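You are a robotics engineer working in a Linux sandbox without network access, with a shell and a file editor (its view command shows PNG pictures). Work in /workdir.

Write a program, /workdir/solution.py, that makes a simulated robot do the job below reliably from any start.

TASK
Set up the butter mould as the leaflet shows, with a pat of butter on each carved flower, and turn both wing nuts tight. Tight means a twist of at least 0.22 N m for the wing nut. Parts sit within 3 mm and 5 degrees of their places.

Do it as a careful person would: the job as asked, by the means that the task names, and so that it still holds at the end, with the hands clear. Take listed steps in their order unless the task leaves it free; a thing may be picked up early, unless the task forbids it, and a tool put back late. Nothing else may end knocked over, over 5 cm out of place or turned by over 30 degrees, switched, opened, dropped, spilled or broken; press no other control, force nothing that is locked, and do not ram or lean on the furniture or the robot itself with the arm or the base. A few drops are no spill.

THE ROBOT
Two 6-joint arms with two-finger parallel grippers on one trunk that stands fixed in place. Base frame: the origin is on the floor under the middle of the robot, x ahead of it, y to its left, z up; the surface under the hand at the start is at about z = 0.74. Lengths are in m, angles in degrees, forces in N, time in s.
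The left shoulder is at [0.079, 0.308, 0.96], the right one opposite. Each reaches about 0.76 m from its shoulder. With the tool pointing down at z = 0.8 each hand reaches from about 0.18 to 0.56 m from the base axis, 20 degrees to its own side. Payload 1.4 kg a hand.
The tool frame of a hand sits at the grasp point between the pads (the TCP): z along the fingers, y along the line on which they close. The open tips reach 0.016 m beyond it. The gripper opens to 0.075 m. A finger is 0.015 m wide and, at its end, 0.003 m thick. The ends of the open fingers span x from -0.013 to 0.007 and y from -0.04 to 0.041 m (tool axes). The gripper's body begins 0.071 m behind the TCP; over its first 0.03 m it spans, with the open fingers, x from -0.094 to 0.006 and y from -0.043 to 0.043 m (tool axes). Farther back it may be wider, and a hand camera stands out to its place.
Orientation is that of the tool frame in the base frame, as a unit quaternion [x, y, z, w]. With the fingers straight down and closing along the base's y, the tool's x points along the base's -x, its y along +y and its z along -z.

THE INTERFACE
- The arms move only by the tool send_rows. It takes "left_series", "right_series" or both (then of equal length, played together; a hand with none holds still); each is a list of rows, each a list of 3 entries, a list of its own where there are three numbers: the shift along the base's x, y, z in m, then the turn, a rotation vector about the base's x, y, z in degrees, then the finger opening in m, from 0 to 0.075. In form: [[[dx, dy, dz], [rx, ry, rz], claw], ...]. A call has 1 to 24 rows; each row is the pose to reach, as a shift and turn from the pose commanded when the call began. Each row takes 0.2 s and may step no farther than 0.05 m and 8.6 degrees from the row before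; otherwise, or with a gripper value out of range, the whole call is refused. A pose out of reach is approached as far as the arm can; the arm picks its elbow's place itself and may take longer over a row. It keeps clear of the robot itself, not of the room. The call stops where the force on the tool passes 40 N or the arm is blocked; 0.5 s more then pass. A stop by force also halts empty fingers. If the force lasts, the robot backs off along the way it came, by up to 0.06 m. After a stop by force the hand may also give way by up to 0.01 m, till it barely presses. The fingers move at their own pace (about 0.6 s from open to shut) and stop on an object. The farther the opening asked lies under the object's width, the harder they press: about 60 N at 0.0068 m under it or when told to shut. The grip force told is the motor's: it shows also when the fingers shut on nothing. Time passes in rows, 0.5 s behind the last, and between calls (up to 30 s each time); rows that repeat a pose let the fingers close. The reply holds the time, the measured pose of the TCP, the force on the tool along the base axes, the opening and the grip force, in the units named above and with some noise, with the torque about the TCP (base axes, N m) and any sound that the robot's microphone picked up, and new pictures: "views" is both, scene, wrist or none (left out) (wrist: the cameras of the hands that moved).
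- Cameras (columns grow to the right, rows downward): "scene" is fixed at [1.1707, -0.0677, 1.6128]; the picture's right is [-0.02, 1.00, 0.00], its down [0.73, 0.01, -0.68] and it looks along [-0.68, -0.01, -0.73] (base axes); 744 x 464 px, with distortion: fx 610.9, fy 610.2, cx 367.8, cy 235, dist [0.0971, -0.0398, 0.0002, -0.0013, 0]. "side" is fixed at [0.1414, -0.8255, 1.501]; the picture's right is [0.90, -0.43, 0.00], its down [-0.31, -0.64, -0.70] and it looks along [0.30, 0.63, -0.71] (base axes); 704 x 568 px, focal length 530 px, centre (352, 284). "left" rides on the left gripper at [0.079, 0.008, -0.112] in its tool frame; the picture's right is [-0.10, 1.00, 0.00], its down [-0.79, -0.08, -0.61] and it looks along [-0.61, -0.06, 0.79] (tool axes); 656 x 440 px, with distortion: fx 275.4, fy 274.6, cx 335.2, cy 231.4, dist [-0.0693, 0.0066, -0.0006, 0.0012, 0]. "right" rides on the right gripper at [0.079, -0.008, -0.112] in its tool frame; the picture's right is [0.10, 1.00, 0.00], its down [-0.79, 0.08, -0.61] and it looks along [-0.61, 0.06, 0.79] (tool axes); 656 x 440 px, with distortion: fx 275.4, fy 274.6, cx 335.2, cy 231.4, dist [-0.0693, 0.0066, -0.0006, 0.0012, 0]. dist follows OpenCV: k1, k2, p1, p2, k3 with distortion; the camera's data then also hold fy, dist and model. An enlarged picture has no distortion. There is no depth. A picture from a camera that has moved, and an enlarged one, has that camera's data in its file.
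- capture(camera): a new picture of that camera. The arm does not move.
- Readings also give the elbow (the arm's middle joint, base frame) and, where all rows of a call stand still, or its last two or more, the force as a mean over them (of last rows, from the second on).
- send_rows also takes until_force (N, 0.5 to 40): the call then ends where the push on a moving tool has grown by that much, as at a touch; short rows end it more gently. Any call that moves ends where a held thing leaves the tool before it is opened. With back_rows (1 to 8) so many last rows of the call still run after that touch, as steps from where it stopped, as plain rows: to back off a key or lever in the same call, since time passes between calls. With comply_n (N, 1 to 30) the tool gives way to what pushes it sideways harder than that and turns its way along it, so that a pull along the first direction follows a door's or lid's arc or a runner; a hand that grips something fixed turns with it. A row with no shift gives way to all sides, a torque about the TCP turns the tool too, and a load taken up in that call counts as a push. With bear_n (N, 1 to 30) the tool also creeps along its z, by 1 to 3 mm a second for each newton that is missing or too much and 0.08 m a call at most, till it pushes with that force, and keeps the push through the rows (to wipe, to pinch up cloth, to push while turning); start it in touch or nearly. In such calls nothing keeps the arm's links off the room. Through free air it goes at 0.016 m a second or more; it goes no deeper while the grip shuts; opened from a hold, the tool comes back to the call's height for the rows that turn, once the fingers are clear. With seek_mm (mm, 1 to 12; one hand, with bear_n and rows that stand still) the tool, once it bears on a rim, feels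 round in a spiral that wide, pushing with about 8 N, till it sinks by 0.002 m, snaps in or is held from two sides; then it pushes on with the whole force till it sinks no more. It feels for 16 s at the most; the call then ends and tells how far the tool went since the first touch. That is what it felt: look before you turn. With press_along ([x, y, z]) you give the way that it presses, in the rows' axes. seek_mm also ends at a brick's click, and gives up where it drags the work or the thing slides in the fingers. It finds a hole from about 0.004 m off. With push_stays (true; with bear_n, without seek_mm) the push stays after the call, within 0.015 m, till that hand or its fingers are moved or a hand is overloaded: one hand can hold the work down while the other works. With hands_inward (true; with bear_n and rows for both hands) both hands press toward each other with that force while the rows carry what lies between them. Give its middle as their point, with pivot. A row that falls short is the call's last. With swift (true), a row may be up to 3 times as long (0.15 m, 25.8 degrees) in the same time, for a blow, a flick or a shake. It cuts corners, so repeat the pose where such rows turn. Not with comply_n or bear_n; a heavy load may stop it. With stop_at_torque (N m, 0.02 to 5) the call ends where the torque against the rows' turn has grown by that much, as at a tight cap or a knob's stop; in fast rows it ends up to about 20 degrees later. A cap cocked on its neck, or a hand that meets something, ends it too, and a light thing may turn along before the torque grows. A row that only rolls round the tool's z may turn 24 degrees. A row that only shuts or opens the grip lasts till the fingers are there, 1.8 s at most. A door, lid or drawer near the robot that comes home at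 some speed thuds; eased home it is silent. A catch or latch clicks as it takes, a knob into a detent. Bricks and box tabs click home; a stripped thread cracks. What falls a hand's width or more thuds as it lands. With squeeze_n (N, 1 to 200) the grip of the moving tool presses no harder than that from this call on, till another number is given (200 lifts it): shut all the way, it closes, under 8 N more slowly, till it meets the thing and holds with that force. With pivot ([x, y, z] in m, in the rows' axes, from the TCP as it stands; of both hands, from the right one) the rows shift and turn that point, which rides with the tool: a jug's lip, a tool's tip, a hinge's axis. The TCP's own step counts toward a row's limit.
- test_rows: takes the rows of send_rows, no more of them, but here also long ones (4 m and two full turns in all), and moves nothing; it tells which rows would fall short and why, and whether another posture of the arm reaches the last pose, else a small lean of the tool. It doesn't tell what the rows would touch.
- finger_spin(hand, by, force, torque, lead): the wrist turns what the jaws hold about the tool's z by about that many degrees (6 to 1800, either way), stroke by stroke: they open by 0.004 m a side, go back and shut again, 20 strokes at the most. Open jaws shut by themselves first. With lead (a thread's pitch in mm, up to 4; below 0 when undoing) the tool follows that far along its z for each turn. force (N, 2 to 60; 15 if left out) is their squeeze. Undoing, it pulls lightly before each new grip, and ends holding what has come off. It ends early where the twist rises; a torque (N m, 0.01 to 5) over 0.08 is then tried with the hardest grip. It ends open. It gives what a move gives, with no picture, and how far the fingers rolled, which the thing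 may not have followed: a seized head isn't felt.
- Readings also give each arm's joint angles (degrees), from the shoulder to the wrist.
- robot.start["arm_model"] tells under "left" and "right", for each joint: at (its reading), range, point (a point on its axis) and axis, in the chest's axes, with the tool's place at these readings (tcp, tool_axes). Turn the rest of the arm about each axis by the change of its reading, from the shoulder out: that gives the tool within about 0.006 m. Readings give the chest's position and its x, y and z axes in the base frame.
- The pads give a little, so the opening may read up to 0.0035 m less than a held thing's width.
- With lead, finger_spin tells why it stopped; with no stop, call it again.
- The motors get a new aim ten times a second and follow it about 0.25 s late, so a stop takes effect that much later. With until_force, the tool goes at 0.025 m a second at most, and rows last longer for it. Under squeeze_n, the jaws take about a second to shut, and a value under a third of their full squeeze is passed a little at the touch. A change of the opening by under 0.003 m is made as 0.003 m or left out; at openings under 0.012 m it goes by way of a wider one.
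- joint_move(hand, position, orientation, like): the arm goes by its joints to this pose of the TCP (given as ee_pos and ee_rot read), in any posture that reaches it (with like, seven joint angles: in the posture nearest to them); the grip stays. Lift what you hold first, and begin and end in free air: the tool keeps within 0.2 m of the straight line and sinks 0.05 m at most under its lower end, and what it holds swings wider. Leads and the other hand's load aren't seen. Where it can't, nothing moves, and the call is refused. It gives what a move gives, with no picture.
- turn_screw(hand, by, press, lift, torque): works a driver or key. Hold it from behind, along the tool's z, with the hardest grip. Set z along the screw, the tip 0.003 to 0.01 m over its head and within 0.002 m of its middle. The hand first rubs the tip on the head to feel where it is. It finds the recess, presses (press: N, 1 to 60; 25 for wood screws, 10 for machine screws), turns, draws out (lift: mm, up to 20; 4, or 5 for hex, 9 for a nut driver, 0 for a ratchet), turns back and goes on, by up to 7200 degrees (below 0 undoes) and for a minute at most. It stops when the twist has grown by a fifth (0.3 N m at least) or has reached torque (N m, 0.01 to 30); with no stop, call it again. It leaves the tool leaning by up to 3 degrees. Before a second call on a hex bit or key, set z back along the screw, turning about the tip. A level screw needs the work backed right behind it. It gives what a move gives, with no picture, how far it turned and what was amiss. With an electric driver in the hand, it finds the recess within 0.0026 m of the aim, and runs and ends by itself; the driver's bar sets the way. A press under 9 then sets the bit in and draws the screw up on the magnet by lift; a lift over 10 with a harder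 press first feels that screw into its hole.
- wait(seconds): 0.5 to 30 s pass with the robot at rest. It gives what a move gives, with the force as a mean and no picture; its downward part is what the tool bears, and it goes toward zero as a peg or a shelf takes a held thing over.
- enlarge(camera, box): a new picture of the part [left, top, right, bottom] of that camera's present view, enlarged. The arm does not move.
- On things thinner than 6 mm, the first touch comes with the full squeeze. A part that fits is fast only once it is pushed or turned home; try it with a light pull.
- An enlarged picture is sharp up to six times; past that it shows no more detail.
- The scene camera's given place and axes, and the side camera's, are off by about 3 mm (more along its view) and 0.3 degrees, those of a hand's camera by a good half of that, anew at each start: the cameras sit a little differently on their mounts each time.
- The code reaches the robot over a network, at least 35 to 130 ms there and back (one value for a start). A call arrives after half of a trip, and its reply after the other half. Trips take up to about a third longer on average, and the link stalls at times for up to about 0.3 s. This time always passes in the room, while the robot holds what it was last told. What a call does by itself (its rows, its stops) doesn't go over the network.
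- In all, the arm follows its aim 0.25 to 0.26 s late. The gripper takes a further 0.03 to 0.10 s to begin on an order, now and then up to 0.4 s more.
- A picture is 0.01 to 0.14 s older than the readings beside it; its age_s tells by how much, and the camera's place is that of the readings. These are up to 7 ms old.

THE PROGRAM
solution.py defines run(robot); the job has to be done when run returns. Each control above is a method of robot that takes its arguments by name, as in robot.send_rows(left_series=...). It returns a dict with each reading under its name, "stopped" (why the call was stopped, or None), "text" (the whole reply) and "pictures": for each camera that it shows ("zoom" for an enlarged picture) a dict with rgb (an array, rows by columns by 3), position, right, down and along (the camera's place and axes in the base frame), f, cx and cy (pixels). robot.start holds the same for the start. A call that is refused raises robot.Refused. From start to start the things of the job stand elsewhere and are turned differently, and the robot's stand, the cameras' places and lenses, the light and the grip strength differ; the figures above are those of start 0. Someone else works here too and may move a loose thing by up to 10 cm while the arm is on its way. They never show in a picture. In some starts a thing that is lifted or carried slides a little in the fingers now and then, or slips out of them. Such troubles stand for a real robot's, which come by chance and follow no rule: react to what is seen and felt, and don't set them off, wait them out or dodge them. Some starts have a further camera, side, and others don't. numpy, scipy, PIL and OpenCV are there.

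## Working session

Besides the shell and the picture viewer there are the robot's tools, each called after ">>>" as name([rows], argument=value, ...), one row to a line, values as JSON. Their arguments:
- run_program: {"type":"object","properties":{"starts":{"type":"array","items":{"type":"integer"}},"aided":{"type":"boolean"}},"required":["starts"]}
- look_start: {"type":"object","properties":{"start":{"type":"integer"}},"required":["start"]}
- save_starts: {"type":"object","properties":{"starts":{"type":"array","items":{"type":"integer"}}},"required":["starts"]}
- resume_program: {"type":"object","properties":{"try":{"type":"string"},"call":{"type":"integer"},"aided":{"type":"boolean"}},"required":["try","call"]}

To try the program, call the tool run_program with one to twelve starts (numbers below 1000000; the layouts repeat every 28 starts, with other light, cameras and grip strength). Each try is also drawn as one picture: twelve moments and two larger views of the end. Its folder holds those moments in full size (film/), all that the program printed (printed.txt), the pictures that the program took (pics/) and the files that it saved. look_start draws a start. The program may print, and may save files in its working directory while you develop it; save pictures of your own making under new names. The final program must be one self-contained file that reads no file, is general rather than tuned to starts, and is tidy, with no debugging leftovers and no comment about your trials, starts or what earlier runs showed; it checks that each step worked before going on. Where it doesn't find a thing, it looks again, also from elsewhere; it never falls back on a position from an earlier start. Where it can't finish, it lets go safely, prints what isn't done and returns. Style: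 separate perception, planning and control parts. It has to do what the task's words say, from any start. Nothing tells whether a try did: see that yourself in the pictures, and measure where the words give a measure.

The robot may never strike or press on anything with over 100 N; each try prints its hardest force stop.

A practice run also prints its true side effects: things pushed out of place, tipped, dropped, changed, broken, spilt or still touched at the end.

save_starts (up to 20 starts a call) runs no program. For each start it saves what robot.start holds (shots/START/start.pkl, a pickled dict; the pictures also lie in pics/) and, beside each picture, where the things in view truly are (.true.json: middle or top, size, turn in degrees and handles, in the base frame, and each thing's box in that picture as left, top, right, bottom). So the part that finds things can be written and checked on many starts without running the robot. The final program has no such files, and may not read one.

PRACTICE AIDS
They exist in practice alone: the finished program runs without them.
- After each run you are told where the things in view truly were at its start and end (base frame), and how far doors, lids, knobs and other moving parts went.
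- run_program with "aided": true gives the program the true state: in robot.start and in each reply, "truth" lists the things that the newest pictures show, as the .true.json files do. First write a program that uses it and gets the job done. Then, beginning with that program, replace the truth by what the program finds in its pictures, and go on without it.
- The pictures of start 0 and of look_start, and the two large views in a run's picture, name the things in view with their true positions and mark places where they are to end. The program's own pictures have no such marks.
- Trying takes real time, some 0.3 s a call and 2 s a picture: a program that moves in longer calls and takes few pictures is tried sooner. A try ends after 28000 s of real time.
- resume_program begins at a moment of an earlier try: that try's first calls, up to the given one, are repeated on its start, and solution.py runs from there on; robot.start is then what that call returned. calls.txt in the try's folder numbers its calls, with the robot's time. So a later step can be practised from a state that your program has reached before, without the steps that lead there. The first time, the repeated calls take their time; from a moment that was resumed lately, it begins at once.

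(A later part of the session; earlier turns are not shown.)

View /workdir/v/a.png

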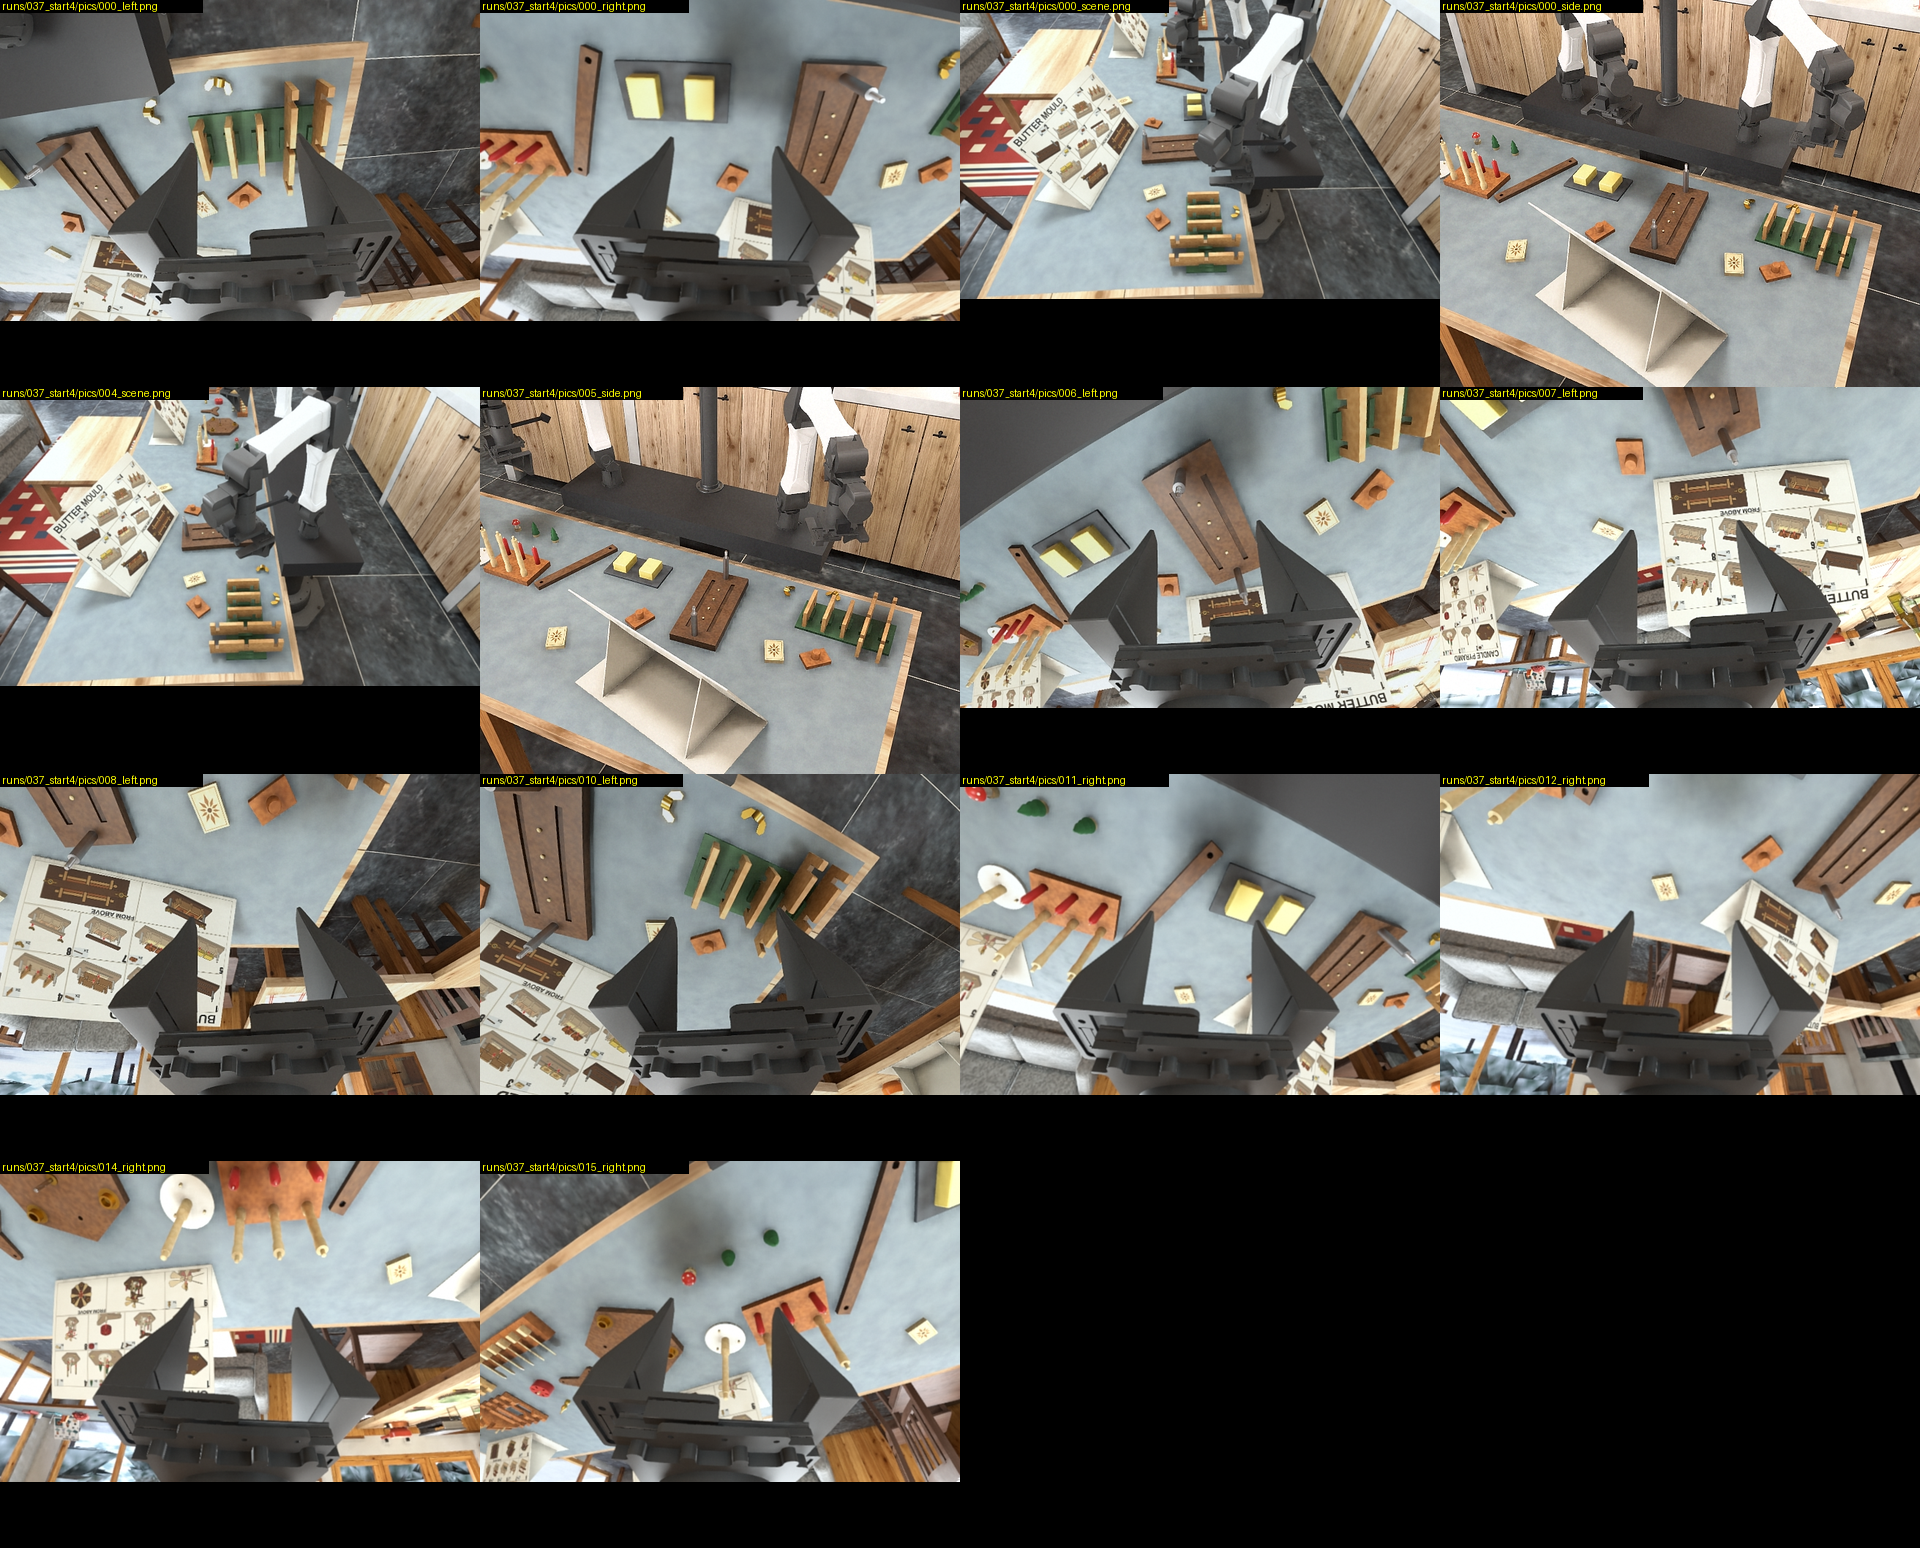

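>>> run_program(starts=[0,1,6,7,9,10,11,13,15,16,17,18], aided=true)

```text
start 0: the program ran to its end; ended at 21 s after 12 calls; force stops 0; side effects: none; picture: runs/038_start0/film.png
truly, at the start (base frame, m): mould base middle [0.47, -0.093, 0.8], turned -92.0 degrees; long side middle [0.372, 0.305, 0.776], turned 24.0 degrees; long side middle [0.393, 0.259, 0.776], turned 24.0 degrees; cross board middle [0.413, 0.213, 0.773], turned 24.0 degrees; cross board middle [0.434, 0.168, 0.773], turned 24.0 degrees; cross board middle [0.454, 0.122, 0.773], turned 24.0 degrees; carved plate middle [0.692, 0.129, 0.746], turned -144.0 degrees; butter pat middle [0.379, -0.377, 0.762], turned 6.0 degrees; pressing block middle [0.338, 0.031, 0.756], turned 16.0 degrees; carved plate middle [0.592, -0.404, 0.746], turned 141.0 degrees; butter pat middle [0.388, -0.462, 0.762], turned 6.0 degrees; pressing block middle [0.347, -0.088, 0.756], turned -159.0 degrees; press bar middle [0.286, -0.421, 0.747], turned -93.0 degrees; wing nut middle [0.582, 0.013, 0.749], turned -137.0 degrees; wing nut middle [0.629, -0.217, 0.749], turned 76.0 degrees; butter slate middle [0.383, -0.419, 0.744], turned -84.0 degrees
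truly, at the end (base frame, m): mould base middle [0.47, -0.093, 0.8], turned -92.0 degrees; long side middle [0.372, 0.305, 0.776], turned 24.0 degrees; long side middle [0.393, 0.259, 0.776], turned 24.0 degrees; cross board middle [0.413, 0.213, 0.773], turned 24.0 degrees; cross board middle [0.434, 0.168, 0.773], turned 24.0 degrees; cross board middle [0.454, 0.122, 0.773], turned 24.0 degrees; carved plate middle [0.692, 0.129, 0.746], turned -144.0 degrees; butter pat middle [0.379, -0.377, 0.762], turned 6.0 degrees; pressing block middle [0.338, 0.031, 0.756], turned 16.0 degrees; carved plate middle [0.592, -0.404, 0.746], turned 141.0 degrees; butter pat middle [0.388, -0.462, 0.762], turned 6.0 degrees; pressing block middle [0.347, -0.088, 0.756], turned -159.0 degrees; press bar middle [0.286, -0.421, 0.747], turned -93.0 degrees; wing nut middle [0.582, 0.013, 0.749], turned -137.0 degrees; wing nut middle [0.629, -0.217, 0.749], turned 76.0 degrees; butter slate middle [0.383, -0.419, 0.744], turned -84.0 degrees

start 1: the program ran to its end; ended at 22 s after 12 calls; force stops 0; side effects: none; picture: runs/038_start1/film.png
truly, at the start (base frame, m): mould base middle [0.537, 0.208, 0.8], turned -97.0 degrees; long side middle [0.375, 0.525, 0.776], turned -6.0 degrees; long side middle [0.37, 0.475, 0.776], turned -6.0 degrees; cross board middle [0.364, 0.426, 0.773], turned -6.0 degrees; cross board middle [0.359, 0.376, 0.773], turned -6.0 degrees; cross board middle [0.353, 0.326, 0.773], turned -6.0 degrees; carved plate middle [0.692, 0.458, 0.746], turned -97.0 degrees; butter pat middle [0.449, -0.141, 0.762], turned -19.0 degrees; pressing block middle [0.591, 0.421, 0.756], turned 87.0 degrees; carved plate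 middle [0.559, -0.165, 0.746], turned -73.0 degrees; butter pat middle [0.421, -0.222, 0.762], turned -19.0 degrees; pressing block middle [0.531, -0.346, 0.756], turned 23.0 degrees; press bar middle [0.298, -0.175, 0.747], turned -84.0 degrees; wing nut middle [0.309, 0.233, 0.749], turned -83.0 degrees; wing nut middle [0.497, -0.036, 0.749], turned 0.0 degrees; board stand middle [0.364, 0.426, 0.75], turned -96.0 degrees
truly, at the end (base frame, m): mould base middle [0.537, 0.208, 0.8], turned -97.0 degrees; long side middle [0.375, 0.525, 0.776], turned -6.0 degrees; long side middle [0.37, 0.475, 0.776], turned -6.0 degrees; cross board middle [0.364, 0.426, 0.773], turned -6.0 degrees; cross board middle [0.359, 0.376, 0.773], turned -6.0 degrees; cross board middle [0.353, 0.326, 0.773], turned -6.0 degrees; carved plate middle [0.692, 0.458, 0.746], turned -97.0 degrees; butter pat middle [0.449, -0.141, 0.762], turned -19.0 degrees; pressing block middle [0.591, 0.421, 0.756], turned 87.0 degrees; carved plate middle [0.559, -0.165, 0.746], turned -73.0 degrees; butter pat middle [0.421, -0.222, 0.762], turned -19.0 degrees; pressing block middle [0.531, -0.346, 0.756], turned 23.0 degrees; press bar middle [0.298, -0.175, 0.747], turned -84.0 degrees; wing nut middle [0.309, 0.233, 0.749], turned -83.0 degrees; wing nut middle [0.497, -0.036, 0.749], turned 0.0 degrees; little fir middle [0.38, -0.54, 0.767], turned -90.0 degrees

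start 6: the program ran to its end; ended at 21 s after 12 calls; force stops 0; side effects: none; picture: runs/038_start6/film.png
truly, at the start (base frame, m): mould base middle [0.516, 0.102, 0.8], turned -87.0 degrees; long side middle [0.361, 0.48, 0.776], turned -3.0 degrees; long side middle [0.358, 0.43, 0.776], turned -3.0 degrees; cross board middle [0.356, 0.38, 0.773], turned -3.0 degrees; cross board middle [0.354, 0.33, 0.773], turned -3.0 degrees; cross board middle [0.351, 0.28, 0.773], turned -3.0 degrees; carved plate middle [0.668, 0.41, 0.746], turned -168.0 degrees; butter pat middle [0.392, -0.158, 0.762], turned 5.0 degrees; pressing block middle [0.544, 0.325, 0.756], turned -148.0 degrees; carved plate middle [0.592, -0.308, 0.746], turned 120.0 degrees; butter pat middle [0.399, -0.243, 0.762], turned 5.0 degrees; pressing block middle [0.363, 0.061, 0.756], turned -97.0 degrees; press bar middle [0.513, -0.318, 0.747], turned 91.0 degrees; wing nut middle [0.29, 0.046, 0.749], turned 113.0 degrees; wing nut middle [0.343, 0.155, 0.749], turned -172.0 degrees; board stand middle [0.356, 0.38, 0.75], turned -93.0 degrees
truly, at the end (base frame, m): mould base middle [0.516, 0.102, 0.8], turned -87.0 degrees; long side middle [0.361, 0.48, 0.776], turned -3.0 degrees; long side middle [0.358, 0.43, 0.776], turned -3.0 degrees; cross board middle [0.356, 0.38, 0.773], turned -3.0 degrees; cross board middle [0.354, 0.33, 0.773], turned -3.0 degrees; cross board middle [0.351, 0.28, 0.773], turned -3.0 degrees; carved plate middle [0.668, 0.41, 0.746], turned -168.0 degrees; butter pat middle [0.392, -0.158, 0.762], turned 5.0 degrees; pressing block middle [0.544, 0.325, 0.756], turned -148.0 degrees; carved plate middle [0.592, -0.308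, 0.746], turned 120.0 degrees; butter pat middle [0.399, -0.243, 0.762], turned 5.0 degrees; pressing block middle [0.363, 0.061, 0.756], turned -97.0 degrees; press bar middle [0.513, -0.318, 0.747], turned 91.0 degrees; wing nut middle [0.29, 0.046, 0.749], turned 113.0 degrees; wing nut middle [0.343, 0.155, 0.749], turned -172.0 degrees; little fir middle [0.38, -0.54, 0.767], turned -90.0 degrees

start 7: the program ran to its end; ended at 22 s after 12 calls; force stops 0; side effects: none; picture: runs/038_start7/film.png
truly, at the start (base frame, m): mould base middle [0.527, -0.044, 0.8], turned -81.0 degrees; long side middle [0.362, 0.342, 0.776], turned 2.0 degrees; long side middle [0.364, 0.292, 0.776], turned 2.0 degrees; cross board middle [0.365, 0.242, 0.773], turned 2.0 degrees; cross board middle [0.367, 0.192, 0.773], turned 2.0 degrees; cross board middle [0.368, 0.142, 0.773], turned 2.0 degrees; carved plate middle [0.66, 0.258, 0.746], turned 163.0 degrees; butter pat middle [0.479, -0.291, 0.762], turned -8.0 degrees; pressing block middle [0.341, 0.003, 0.756], turned 1.0 degrees; carved plate middle [0.4, -0.516, 0.746], turned -35.0 degrees; butter pat middle [0.468, -0.376, 0.762], turned -8.0 degrees; pressing block middle [0.63, -0.435, 0.756], turned 91.0 degrees; press bar middle [0.348, -0.269, 0.747], turned 88.0 degrees; wing nut middle [0.384, 0.062, 0.749], turned 13.0 degrees; wing nut middle [0.352, -0.076, 0.749], turned -170.0 degrees; board stand middle [0.365, 0.242, 0.75], turned -88.0 degrees
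truly, at the end (base frame, m): mould base middle [0.527, -0.044, 0.8], turned -81.0 degrees; long side middle [0.362, 0.342, 0.776], turned 2.0 degrees; long side middle [0.364, 0.292, 0.776], turned 2.0 degrees; cross board middle [0.365, 0.242, 0.773], turned 2.0 degrees; cross board middle [0.367, 0.192, 0.773], turned 2.0 degrees; cross board middle [0.368, 0.142, 0.773], turned 2.0 degrees; carved plate middle [0.66, 0.258, 0.746], turned 163.0 degrees; butter pat middle [0.479, -0.291, 0.762], turned -8.0 degrees; pressing block middle [0.341, 0.003, 0.756], turned 1.0 degrees; carved plate middle [0.4, -0.516, 0.746], turned -35.0 degrees; butter pat middle [0.468, -0.376, 0.762], turned -8.0 degrees; pressing block middle [0.63, -0.435, 0.756], turned 91.0 degrees; press bar middle [0.348, -0.269, 0.747], turned 88.0 degrees; wing nut middle [0.384, 0.062, 0.749], turned 13.0 degrees; wing nut middle [0.352, -0.076, 0.749], turned -170.0 degrees; board stand middle [0.365, 0.242, 0.75], turned -88.0 degrees

start 9: the program ran to its end; ended at 20 s after 12 calls; force stops 0; side effects: none; picture: runs/038_start9/film.png
truly, at the start (base frame, m): mould base middle [0.462, -0.016, 0.8], turned -81.0 degrees; long side middle [0.362, 0.397, 0.776], turned -1.0 degrees; long side middle [0.361, 0.347, 0.776], turned -1.0 degrees; cross board middle [0.36, 0.297, 0.773], turned -1.0 degrees; cross board middle [0.36, 0.247, 0.773], turned -1.0 degrees; cross board middle [0.359, 0.197, 0.773], turned -1.0 degrees; carved plate middle [0.513, 0.238, 0.746], turned 38.0 degrees; butter pat middle [0.434, -0.234, 0.762], turned -6.0 degrees; pressing block middle [0.67, 0.363, 0.756], turned -72.0 degrees; carved plate middle [0.413,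 -0.449, 0.746], turned -161.0 degrees; butter pat middle [0.424, -0.32, 0.762], turned -6.0 degrees; pressing block middle [0.592, -0.33, 0.756], turned 78.0 degrees; press bar middle [0.284, -0.156, 0.747], turned -85.0 degrees; wing nut middle [0.621, -0.116, 0.749], turned -74.0 degrees; wing nut middle [0.272, 0.111, 0.749], turned 92.0 degrees; board stand middle [0.36, 0.297, 0.75], turned -91.0 degrees
truly, at the end (base frame, m): mould base middle [0.462, -0.016, 0.8], turned -81.0 degrees; long side middle [0.362, 0.397, 0.776], turned -1.0 degrees; long side middle [0.361, 0.347, 0.776], turned -1.0 degrees; cross board middle [0.36, 0.297, 0.773], turned -1.0 degrees; cross board middle [0.36, 0.247, 0.773], turned -1.0 degrees; cross board middle [0.359, 0.197, 0.773], turned -1.0 degrees; carved plate middle [0.513, 0.238, 0.746], turned 38.0 degrees; butter pat middle [0.434, -0.234, 0.762], turned -6.0 degrees; pressing block middle [0.67, 0.363, 0.756], turned -72.0 degrees; carved plate middle [0.413, -0.449, 0.746], turned -161.0 degrees; butter pat middle [0.424, -0.32, 0.762], turned -6.0 degrees; pressing block middle [0.592, -0.33, 0.756], turned 78.0 degrees; press bar middle [0.284, -0.156, 0.747], turned -85.0 degrees; wing nut middle [0.621, -0.116, 0.749], turned -74.0 degrees; wing nut middle [0.272, 0.111, 0.749], turned 92.0 degrees; board stand middle [0.36, 0.297, 0.75], turned -91.0 degrees

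start 10: the program ran to its end; ended at 22 s after 12 calls; force stops 0; side effects: none; picture: runs/038_start10/film.png
truly, at the start (base frame, m): mould base middle [0.482, 0.051, 0.8], turned -86.0 degrees; long side middle [0.374, 0.446, 0.776], turned 7.0 degrees; long side middle [0.38, 0.396, 0.776], turned 7.0 degrees; cross board middle [0.386, 0.347, 0.773], turned 7.0 degrees; cross board middle [0.392, 0.297, 0.773], turned 7.0 degrees; cross board middle [0.398, 0.247, 0.773], turned 7.0 degrees; carved plate middle [0.533, 0.374, 0.746], turned -21.0 degrees; butter pat middle [0.401, -0.21, 0.762], turned 2.0 degrees; pressing block middle [0.514, 0.254, 0.756], turned 58.0 degrees; carved plate middle [0.711, -0.362, 0.746], turned -66.0 degrees; butter pat middle [0.404, -0.296, 0.762], turned 2.0 degrees; pressing block middle [0.528, -0.192, 0.756], turned -116.0 degrees; press bar middle [0.281, -0.263, 0.747], turned -93.0 degrees; wing nut middle [0.311, 0.105, 0.749], turned 132.0 degrees; wing nut middle [0.335, 0.007, 0.749], turned -174.0 degrees; board stand middle [0.386, 0.347, 0.75], turned -83.0 degrees
truly, at the end (base frame, m): mould base middle [0.482, 0.051, 0.8], turned -86.0 degrees; long side middle [0.374, 0.446, 0.776], turned 7.0 degrees; long side middle [0.38, 0.396, 0.776], turned 7.0 degrees; cross board middle [0.386, 0.347, 0.773], turned 7.0 degrees; cross board middle [0.392, 0.297, 0.773], turned 7.0 degrees; cross board middle [0.398, 0.247, 0.773], turned 7.0 degrees; carved plate middle [0.533, 0.374, 0.746], turned -21.0 degrees; butter pat middle [0.401, -0.21, 0.762], turned 2.0 degrees; pressing block middle [0.514, 0.254, 0.756], turned 58.0 degrees; carved plate middle [0.711, -0.362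, 0.746], turned -66.0 degrees; butter pat middle [0.404, -0.296, 0.762], turned 2.0 degrees; pressing block middle [0.528, -0.192, 0.756], turned -116.0 degrees; press bar middle [0.281, -0.263, 0.747], turned -93.0 degrees; wing nut middle [0.311, 0.105, 0.749], turned 132.0 degrees; wing nut middle [0.335, 0.007, 0.749], turned -174.0 degrees; little fir middle [0.38, -0.59, 0.767], turned -90.0 degrees

start 11: the program ran to its end; ended at 22 s after 12 calls; force stops 0; side effects: none; picture: runs/038_start11/film.png
truly, at the start (base frame, m): mould base middle [0.597, -0.018, 0.8], turned -87.0 degrees; long side middle [0.411, 0.427, 0.776], turned 3.0 degrees; long side middle [0.413, 0.377, 0.776], turned 3.0 degrees; cross board middle [0.415, 0.327, 0.773], turned 3.0 degrees; cross board middle [0.418, 0.277, 0.773], turned 3.0 degrees; cross board middle [0.42, 0.227, 0.773], turned 3.0 degrees; carved plate middle [0.764, 0.214, 0.746], turned 12.0 degrees; butter pat middle [0.497, -0.246, 0.762], turned -1.0 degrees; pressing block middle [0.594, 0.239, 0.756], turned -105.0 degrees; carved plate middle [0.426, -0.463, 0.746], turned 98.0 degrees; butter pat middle [0.495, -0.332, 0.762], turned -1.0 degrees; pressing block middle [0.628, -0.463, 0.756], turned -46.0 degrees; press bar middle [0.32, -0.24, 0.747], turned -90.0 degrees; wing nut middle [0.413, 0.097, 0.749], turned 52.0 degrees; wing nut middle [0.466, 0.035, 0.749], turned 3.0 degrees; butter slate middle [0.496, -0.289, 0.744], turned -91.0 degrees
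truly, at the end (base frame, m): mould base middle [0.597, -0.018, 0.8], turned -87.0 degrees; long side middle [0.411, 0.427, 0.776], turned 3.0 degrees; long side middle [0.413, 0.377, 0.776], turned 3.0 degrees; cross board middle [0.415, 0.327, 0.773], turned 3.0 degrees; cross board middle [0.418, 0.277, 0.773], turned 3.0 degrees; cross board middle [0.42, 0.227, 0.773], turned 3.0 degrees; carved plate middle [0.764, 0.214, 0.746], turned 12.0 degrees; butter pat middle [0.497, -0.246, 0.762], turned -1.0 degrees; pressing block middle [0.594, 0.239, 0.756], turned -105.0 degrees; carved plate middle [0.426, -0.463, 0.746], turned 98.0 degrees; butter pat middle [0.495, -0.332, 0.762], turned -1.0 degrees; pressing block middle [0.628, -0.463, 0.756], turned -46.0 degrees; press bar middle [0.32, -0.24, 0.747], turned -90.0 degrees; wing nut middle [0.413, 0.097, 0.749], turned 52.0 degrees; wing nut middle [0.466, 0.035, 0.749], turned 3.0 degrees; board stand middle [0.415, 0.327, 0.75], turned -87.0 degrees

start 13: the program ran to its end; ended at 19 s after 12 calls; force stops 0; side effects: none; picture: runs/038_start13/film.png
truly, at the start (base frame, m): mould base middle [0.638, 0.001, 0.8], turned -86.0 degrees; long side middle [0.495, 0.411, 0.776], turned 2.0 degrees; long side middle [0.497, 0.361, 0.776], turned 2.0 degrees; cross board middle [0.498, 0.311, 0.773], turned 2.0 degrees; cross board middle [0.5, 0.261, 0.773], turned 2.0 degrees; cross board middle [0.501, 0.211, 0.773], turned 2.0 degrees; carved plate middle [0.676, 0.315, 0.746], turned -76.0 degrees; butter pat middle [0.525, -0.252, 0.762], turned 16.0 degrees; pressing block middle [0.493, -0.06, 0.756], turned 119.0 degrees; carved plate middle [0.647, -0.474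, 0.746], turned 83.0 degrees; butter pat middle [0.548, -0.335, 0.762], turned 16.0 degrees; pressing block middle [0.666, -0.337, 0.756], turned -123.0 degrees; press bar middle [0.408, -0.339, 0.747], turned -79.0 degrees; wing nut middle [0.396, 0.277, 0.749], turned 141.0 degrees; wing nut middle [0.393, -0.009, 0.749], turned -177.0 degrees; little fir middle [0.48, -0.64, 0.767], turned -90.0 degrees
truly, at the end (base frame, m): mould base middle [0.638, 0.001, 0.8], turned -86.0 degrees; long side middle [0.495, 0.411, 0.776], turned 2.0 degrees; long side middle [0.497, 0.361, 0.776], turned 2.0 degrees; cross board middle [0.498, 0.311, 0.773], turned 2.0 degrees; cross board middle [0.5, 0.261, 0.773], turned 2.0 degrees; cross board middle [0.501, 0.211, 0.773], turned 2.0 degrees; carved plate middle [0.676, 0.315, 0.746], turned -76.0 degrees; butter pat middle [0.525, -0.252, 0.762], turned 16.0 degrees; pressing block middle [0.493, -0.06, 0.756], turned 119.0 degrees; carved plate middle [0.647, -0.474, 0.746], turned 83.0 degrees; butter pat middle [0.548, -0.335, 0.762], turned 16.0 degrees; pressing block middle [0.666, -0.337, 0.756], turned -123.0 degrees; press bar middle [0.408, -0.339, 0.747], turned -79.0 degrees; wing nut middle [0.396, 0.277, 0.749], turned 141.0 degrees; wing nut middle [0.393, -0.009, 0.749], turned -177.0 degrees; little fir middle [0.48, -0.64, 0.767], turned -90.0 degrees

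start 15: the program ran to its end; ended at 21 s after 12 calls; force stops 0; side effects: none; picture: runs/038_start15/film.png
truly, at the start (base frame, m): mould base middle [0.464, 0.136, 0.8], turned 177.0 degrees; long side middle [0.382, 0.449, 0.776], turned -18.0 degrees; long side middle [0.366, 0.401, 0.776], turned -18.0 degrees; cross board middle [0.351, 0.353, 0.773], turned -18.0 degrees; cross board middle [0.336, 0.306, 0.773], turned -18.0 degrees; cross board middle [0.321, 0.258, 0.773], turned -18.0 degrees; carved plate middle [0.726, 0.36, 0.746], turned 50.0 degrees; butter pat middle [0.384, -0.232, 0.762], turned 7.0 degrees; pressing block middle [0.594, 0.311, 0.756], turned 127.0 degrees; carved plate middle [0.567, -0.336, 0.746], turned -64.0 degrees; butter pat middle [0.394, -0.317, 0.762], turned 7.0 degrees; pressing block middle [0.495, -0.118, 0.756], turned 158.0 degrees; press bar middle [0.295, -0.221, 0.747], turned -88.0 degrees; wing nut middle [0.49, -0.044, 0.749], turned -96.0 degrees; wing nut middle [0.413, -0.116, 0.749], turned -148.0 degrees; little fir middle [0.38, -0.59, 0.767], turned -90.0 degrees
truly, at the end (base frame, m): mould base middle [0.464, 0.136, 0.8], turned 177.0 degrees; long side middle [0.382, 0.449, 0.776], turned -18.0 degrees; long side middle [0.366, 0.401, 0.776], turned -18.0 degrees; cross board middle [0.351, 0.353, 0.773], turned -18.0 degrees; cross board middle [0.336, 0.306, 0.773], turned -18.0 degrees; cross board middle [0.321, 0.258, 0.773], turned -18.0 degrees; carved plate middle [0.726, 0.36, 0.746], turned 50.0 degrees; butter pat middle [0.384, -0.232, 0.762], turned 7.0 degrees; pressing block middle [0.594, 0.311, 0.756], turned 127.0 degrees; carved plate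 middle [0.567, -0.336, 0.746], turned -64.0 degrees; butter pat middle [0.394, -0.317, 0.762], turned 7.0 degrees; pressing block middle [0.495, -0.118, 0.756], turned 158.0 degrees; press bar middle [0.295, -0.221, 0.747], turned -88.0 degrees; wing nut middle [0.49, -0.044, 0.749], turned -96.0 degrees; wing nut middle [0.413, -0.116, 0.749], turned -148.0 degrees; board stand middle [0.351, 0.353, 0.75], turned -108.0 degrees

start 16: the program ran to its end; ended at 20 s after 12 calls; force stops 0; side effects: none; picture: runs/038_start16/film.png
truly, at the start (base frame, m): mould base middle [0.508, -0.057, 0.8], turned -90.0 degrees; long side middle [0.412, 0.336, 0.776], turned -4.0 degrees; long side middle [0.408, 0.286, 0.776], turned -4.0 degrees; cross board middle [0.405, 0.236, 0.773], turned -4.0 degrees; cross board middle [0.402, 0.186, 0.773], turned -4.0 degrees; cross board middle [0.399, 0.136, 0.773], turned -4.0 degrees; carved plate middle [0.531, 0.169, 0.746], turned -93.0 degrees; butter pat middle [0.395, -0.291, 0.762], turned 1.0 degrees; pressing block middle [0.611, 0.272, 0.756], turned 173.0 degrees; carved plate middle [0.586, -0.368, 0.746], turned -133.0 degrees; butter pat middle [0.396, -0.377, 0.762], turned 1.0 degrees; pressing block middle [0.757, -0.416, 0.756], turned -59.0 degrees; press bar middle [0.288, -0.326, 0.747], turned -85.0 degrees; wing nut middle [0.373, -0.046, 0.749], turned 178.0 degrees; wing nut middle [0.327, 0.012, 0.749], turned 35.0 degrees; butter slate middle [0.396, -0.334, 0.744], turned -89.0 degrees
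truly, at the end (base frame, m): mould base middle [0.508, -0.057, 0.8], turned -90.0 degrees; long side middle [0.412, 0.336, 0.776], turned -4.0 degrees; long side middle [0.408, 0.286, 0.776], turned -4.0 degrees; cross board middle [0.405, 0.236, 0.773], turned -4.0 degrees; cross board middle [0.402, 0.186, 0.773], turned -4.0 degrees; cross board middle [0.399, 0.136, 0.773], turned -4.0 degrees; carved plate middle [0.531, 0.169, 0.746], turned -93.0 degrees; butter pat middle [0.395, -0.291, 0.762], turned 1.0 degrees; pressing block middle [0.611, 0.272, 0.756], turned 173.0 degrees; carved plate middle [0.586, -0.368, 0.746], turned -133.0 degrees; butter pat middle [0.396, -0.377, 0.762], turned 1.0 degrees; pressing block middle [0.757, -0.416, 0.756], turned -59.0 degrees; press bar middle [0.288, -0.326, 0.747], turned -85.0 degrees; wing nut middle [0.373, -0.046, 0.749], turned 178.0 degrees; wing nut middle [0.327, 0.012, 0.749], turned 35.0 degrees; butter slate middle [0.396, -0.334, 0.744], turned -89.0 degrees

start 17: the program ran to its end; ended at 22 s after 12 calls; force stops 0; side effects: none; picture: runs/038_start17/film.png
truly, at the start (base frame, m): mould base middle [0.488, -0.025, 0.803], turned 95.0 degrees; long side middle [0.439, 0.432, 0.776], turned -10.0 degrees; long side middle [0.431, 0.383, 0.776], turned -10.0 degrees; cross board middle [0.422, 0.333, 0.773], turned -10.0 degrees; cross board middle [0.413, 0.284, 0.773], turned -10.0 degrees; cross board middle [0.404, 0.235, 0.773], turned -10.0 degrees; carved plate middle [0.615, 0.448, 0.746], turned -49.0 degrees; butter pat middle [0.439, -0.209, 0.762], turned 2.0 degrees; pressing block middle [0.555, 0.299, 0.756], turned -91.0 degrees; carved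 plate middle [0.746, -0.19, 0.746], turned -73.0 degrees; butter pat middle [0.443, -0.295, 0.762], turned 2.0 degrees; pressing block middle [0.562, -0.254, 0.756], turned -67.0 degrees; press bar middle [0.351, -0.32, 0.747], turned 87.0 degrees; wing nut middle [0.569, 0.207, 0.749], turned -65.0 degrees; wing nut middle [0.368, 0.029, 0.749], turned 128.0 degrees; board stand middle [0.422, 0.333, 0.75], turned -100.0 degrees
truly, at the end (base frame, m): mould base middle [0.488, -0.025, 0.803], turned 95.0 degrees; long side middle [0.439, 0.432, 0.776], turned -10.0 degrees; long side middle [0.431, 0.383, 0.776], turned -10.0 degrees; cross board middle [0.422, 0.333, 0.773], turned -10.0 degrees; cross board middle [0.413, 0.284, 0.773], turned -10.0 degrees; cross board middle [0.404, 0.235, 0.773], turned -10.0 degrees; carved plate middle [0.615, 0.448, 0.746], turned -49.0 degrees; butter pat middle [0.439, -0.209, 0.762], turned 2.0 degrees; pressing block middle [0.555, 0.299, 0.756], turned -91.0 degrees; carved plate middle [0.746, -0.19, 0.746], turned -73.0 degrees; butter pat middle [0.443, -0.295, 0.762], turned 2.0 degrees; pressing block middle [0.562, -0.254, 0.756], turned -67.0 degrees; press bar middle [0.351, -0.32, 0.747], turned 87.0 degrees; wing nut middle [0.569, 0.207, 0.749], turned -65.0 degrees; wing nut middle [0.368, 0.029, 0.749], turned 128.0 degrees; board stand middle [0.422, 0.333, 0.75], turned -100.0 degrees

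start 18: the program ran to its end; ended at 21 s after 12 calls; force stops 0; side effects: none; picture: runs/038_start18/film.png
truly, at the start (base frame, m): mould base middle [0.512, 0.038, 0.8], turned -89.0 degrees; long side middle [0.414, 0.437, 0.776], turned 31.0 degrees; long side middle [0.44, 0.394, 0.776], turned 31.0 degrees; cross board middle [0.466, 0.351, 0.773], turned 31.0 degrees; cross board middle [0.492, 0.309, 0.773], turned 31.0 degrees; cross board middle [0.518, 0.266, 0.773], turned 31.0 degrees; carved plate middle [0.764, 0.393, 0.746], turned -94.0 degrees; butter pat middle [0.461, -0.181, 0.762], turned -6.0 degrees; pressing block middle [0.389, 0.146, 0.756], turned -139.0 degrees; carved plate middle [0.469, -0.377, 0.746], turned 41.0 degrees; butter pat middle [0.453, -0.266, 0.762], turned -6.0 degrees; pressing block middle [0.687, -0.345, 0.756], turned 83.0 degrees; press bar middle [0.351, -0.214, 0.747], turned 95.0 degrees; wing nut middle [0.372, -0.014, 0.749], turned -106.0 degrees; wing nut middle [0.685, -0.212, 0.749], turned 127.0 degrees; butter slate middle [0.457, -0.224, 0.744], turned -96.0 degrees
truly, at the end (base frame, m): mould base middle [0.512, 0.038, 0.8], turned -89.0 degrees; long side middle [0.414, 0.437, 0.776], turned 31.0 degrees; long side middle [0.44, 0.394, 0.776], turned 31.0 degrees; cross board middle [0.466, 0.351, 0.773], turned 31.0 degrees; cross board middle [0.492, 0.309, 0.773], turned 31.0 degrees; cross board middle [0.518, 0.266, 0.773], turned 31.0 degrees; carved plate middle [0.764, 0.393, 0.746], turned -94.0 degrees; butter pat middle [0.461, -0.181, 0.762], turned -6.0 degrees; pressing block middle [0.389, 0.146, 0.756], turned -139.0 degrees; carved plate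 middle [0.469, -0.377, 0.746], turned 41.0 degrees; butter pat middle [0.453, -0.266, 0.762], turned -6.0 degrees; pressing block middle [0.687, -0.345, 0.756], turned 83.0 degrees; press bar middle [0.351, -0.214, 0.747], turned 95.0 degrees; wing nut middle [0.372, -0.014, 0.749], turned -106.0 degrees; wing nut middle [0.685, -0.212, 0.749], turned 127.0 degrees; little fir middle [0.38, -0.59, 0.767], turned -90.0 degrees
```

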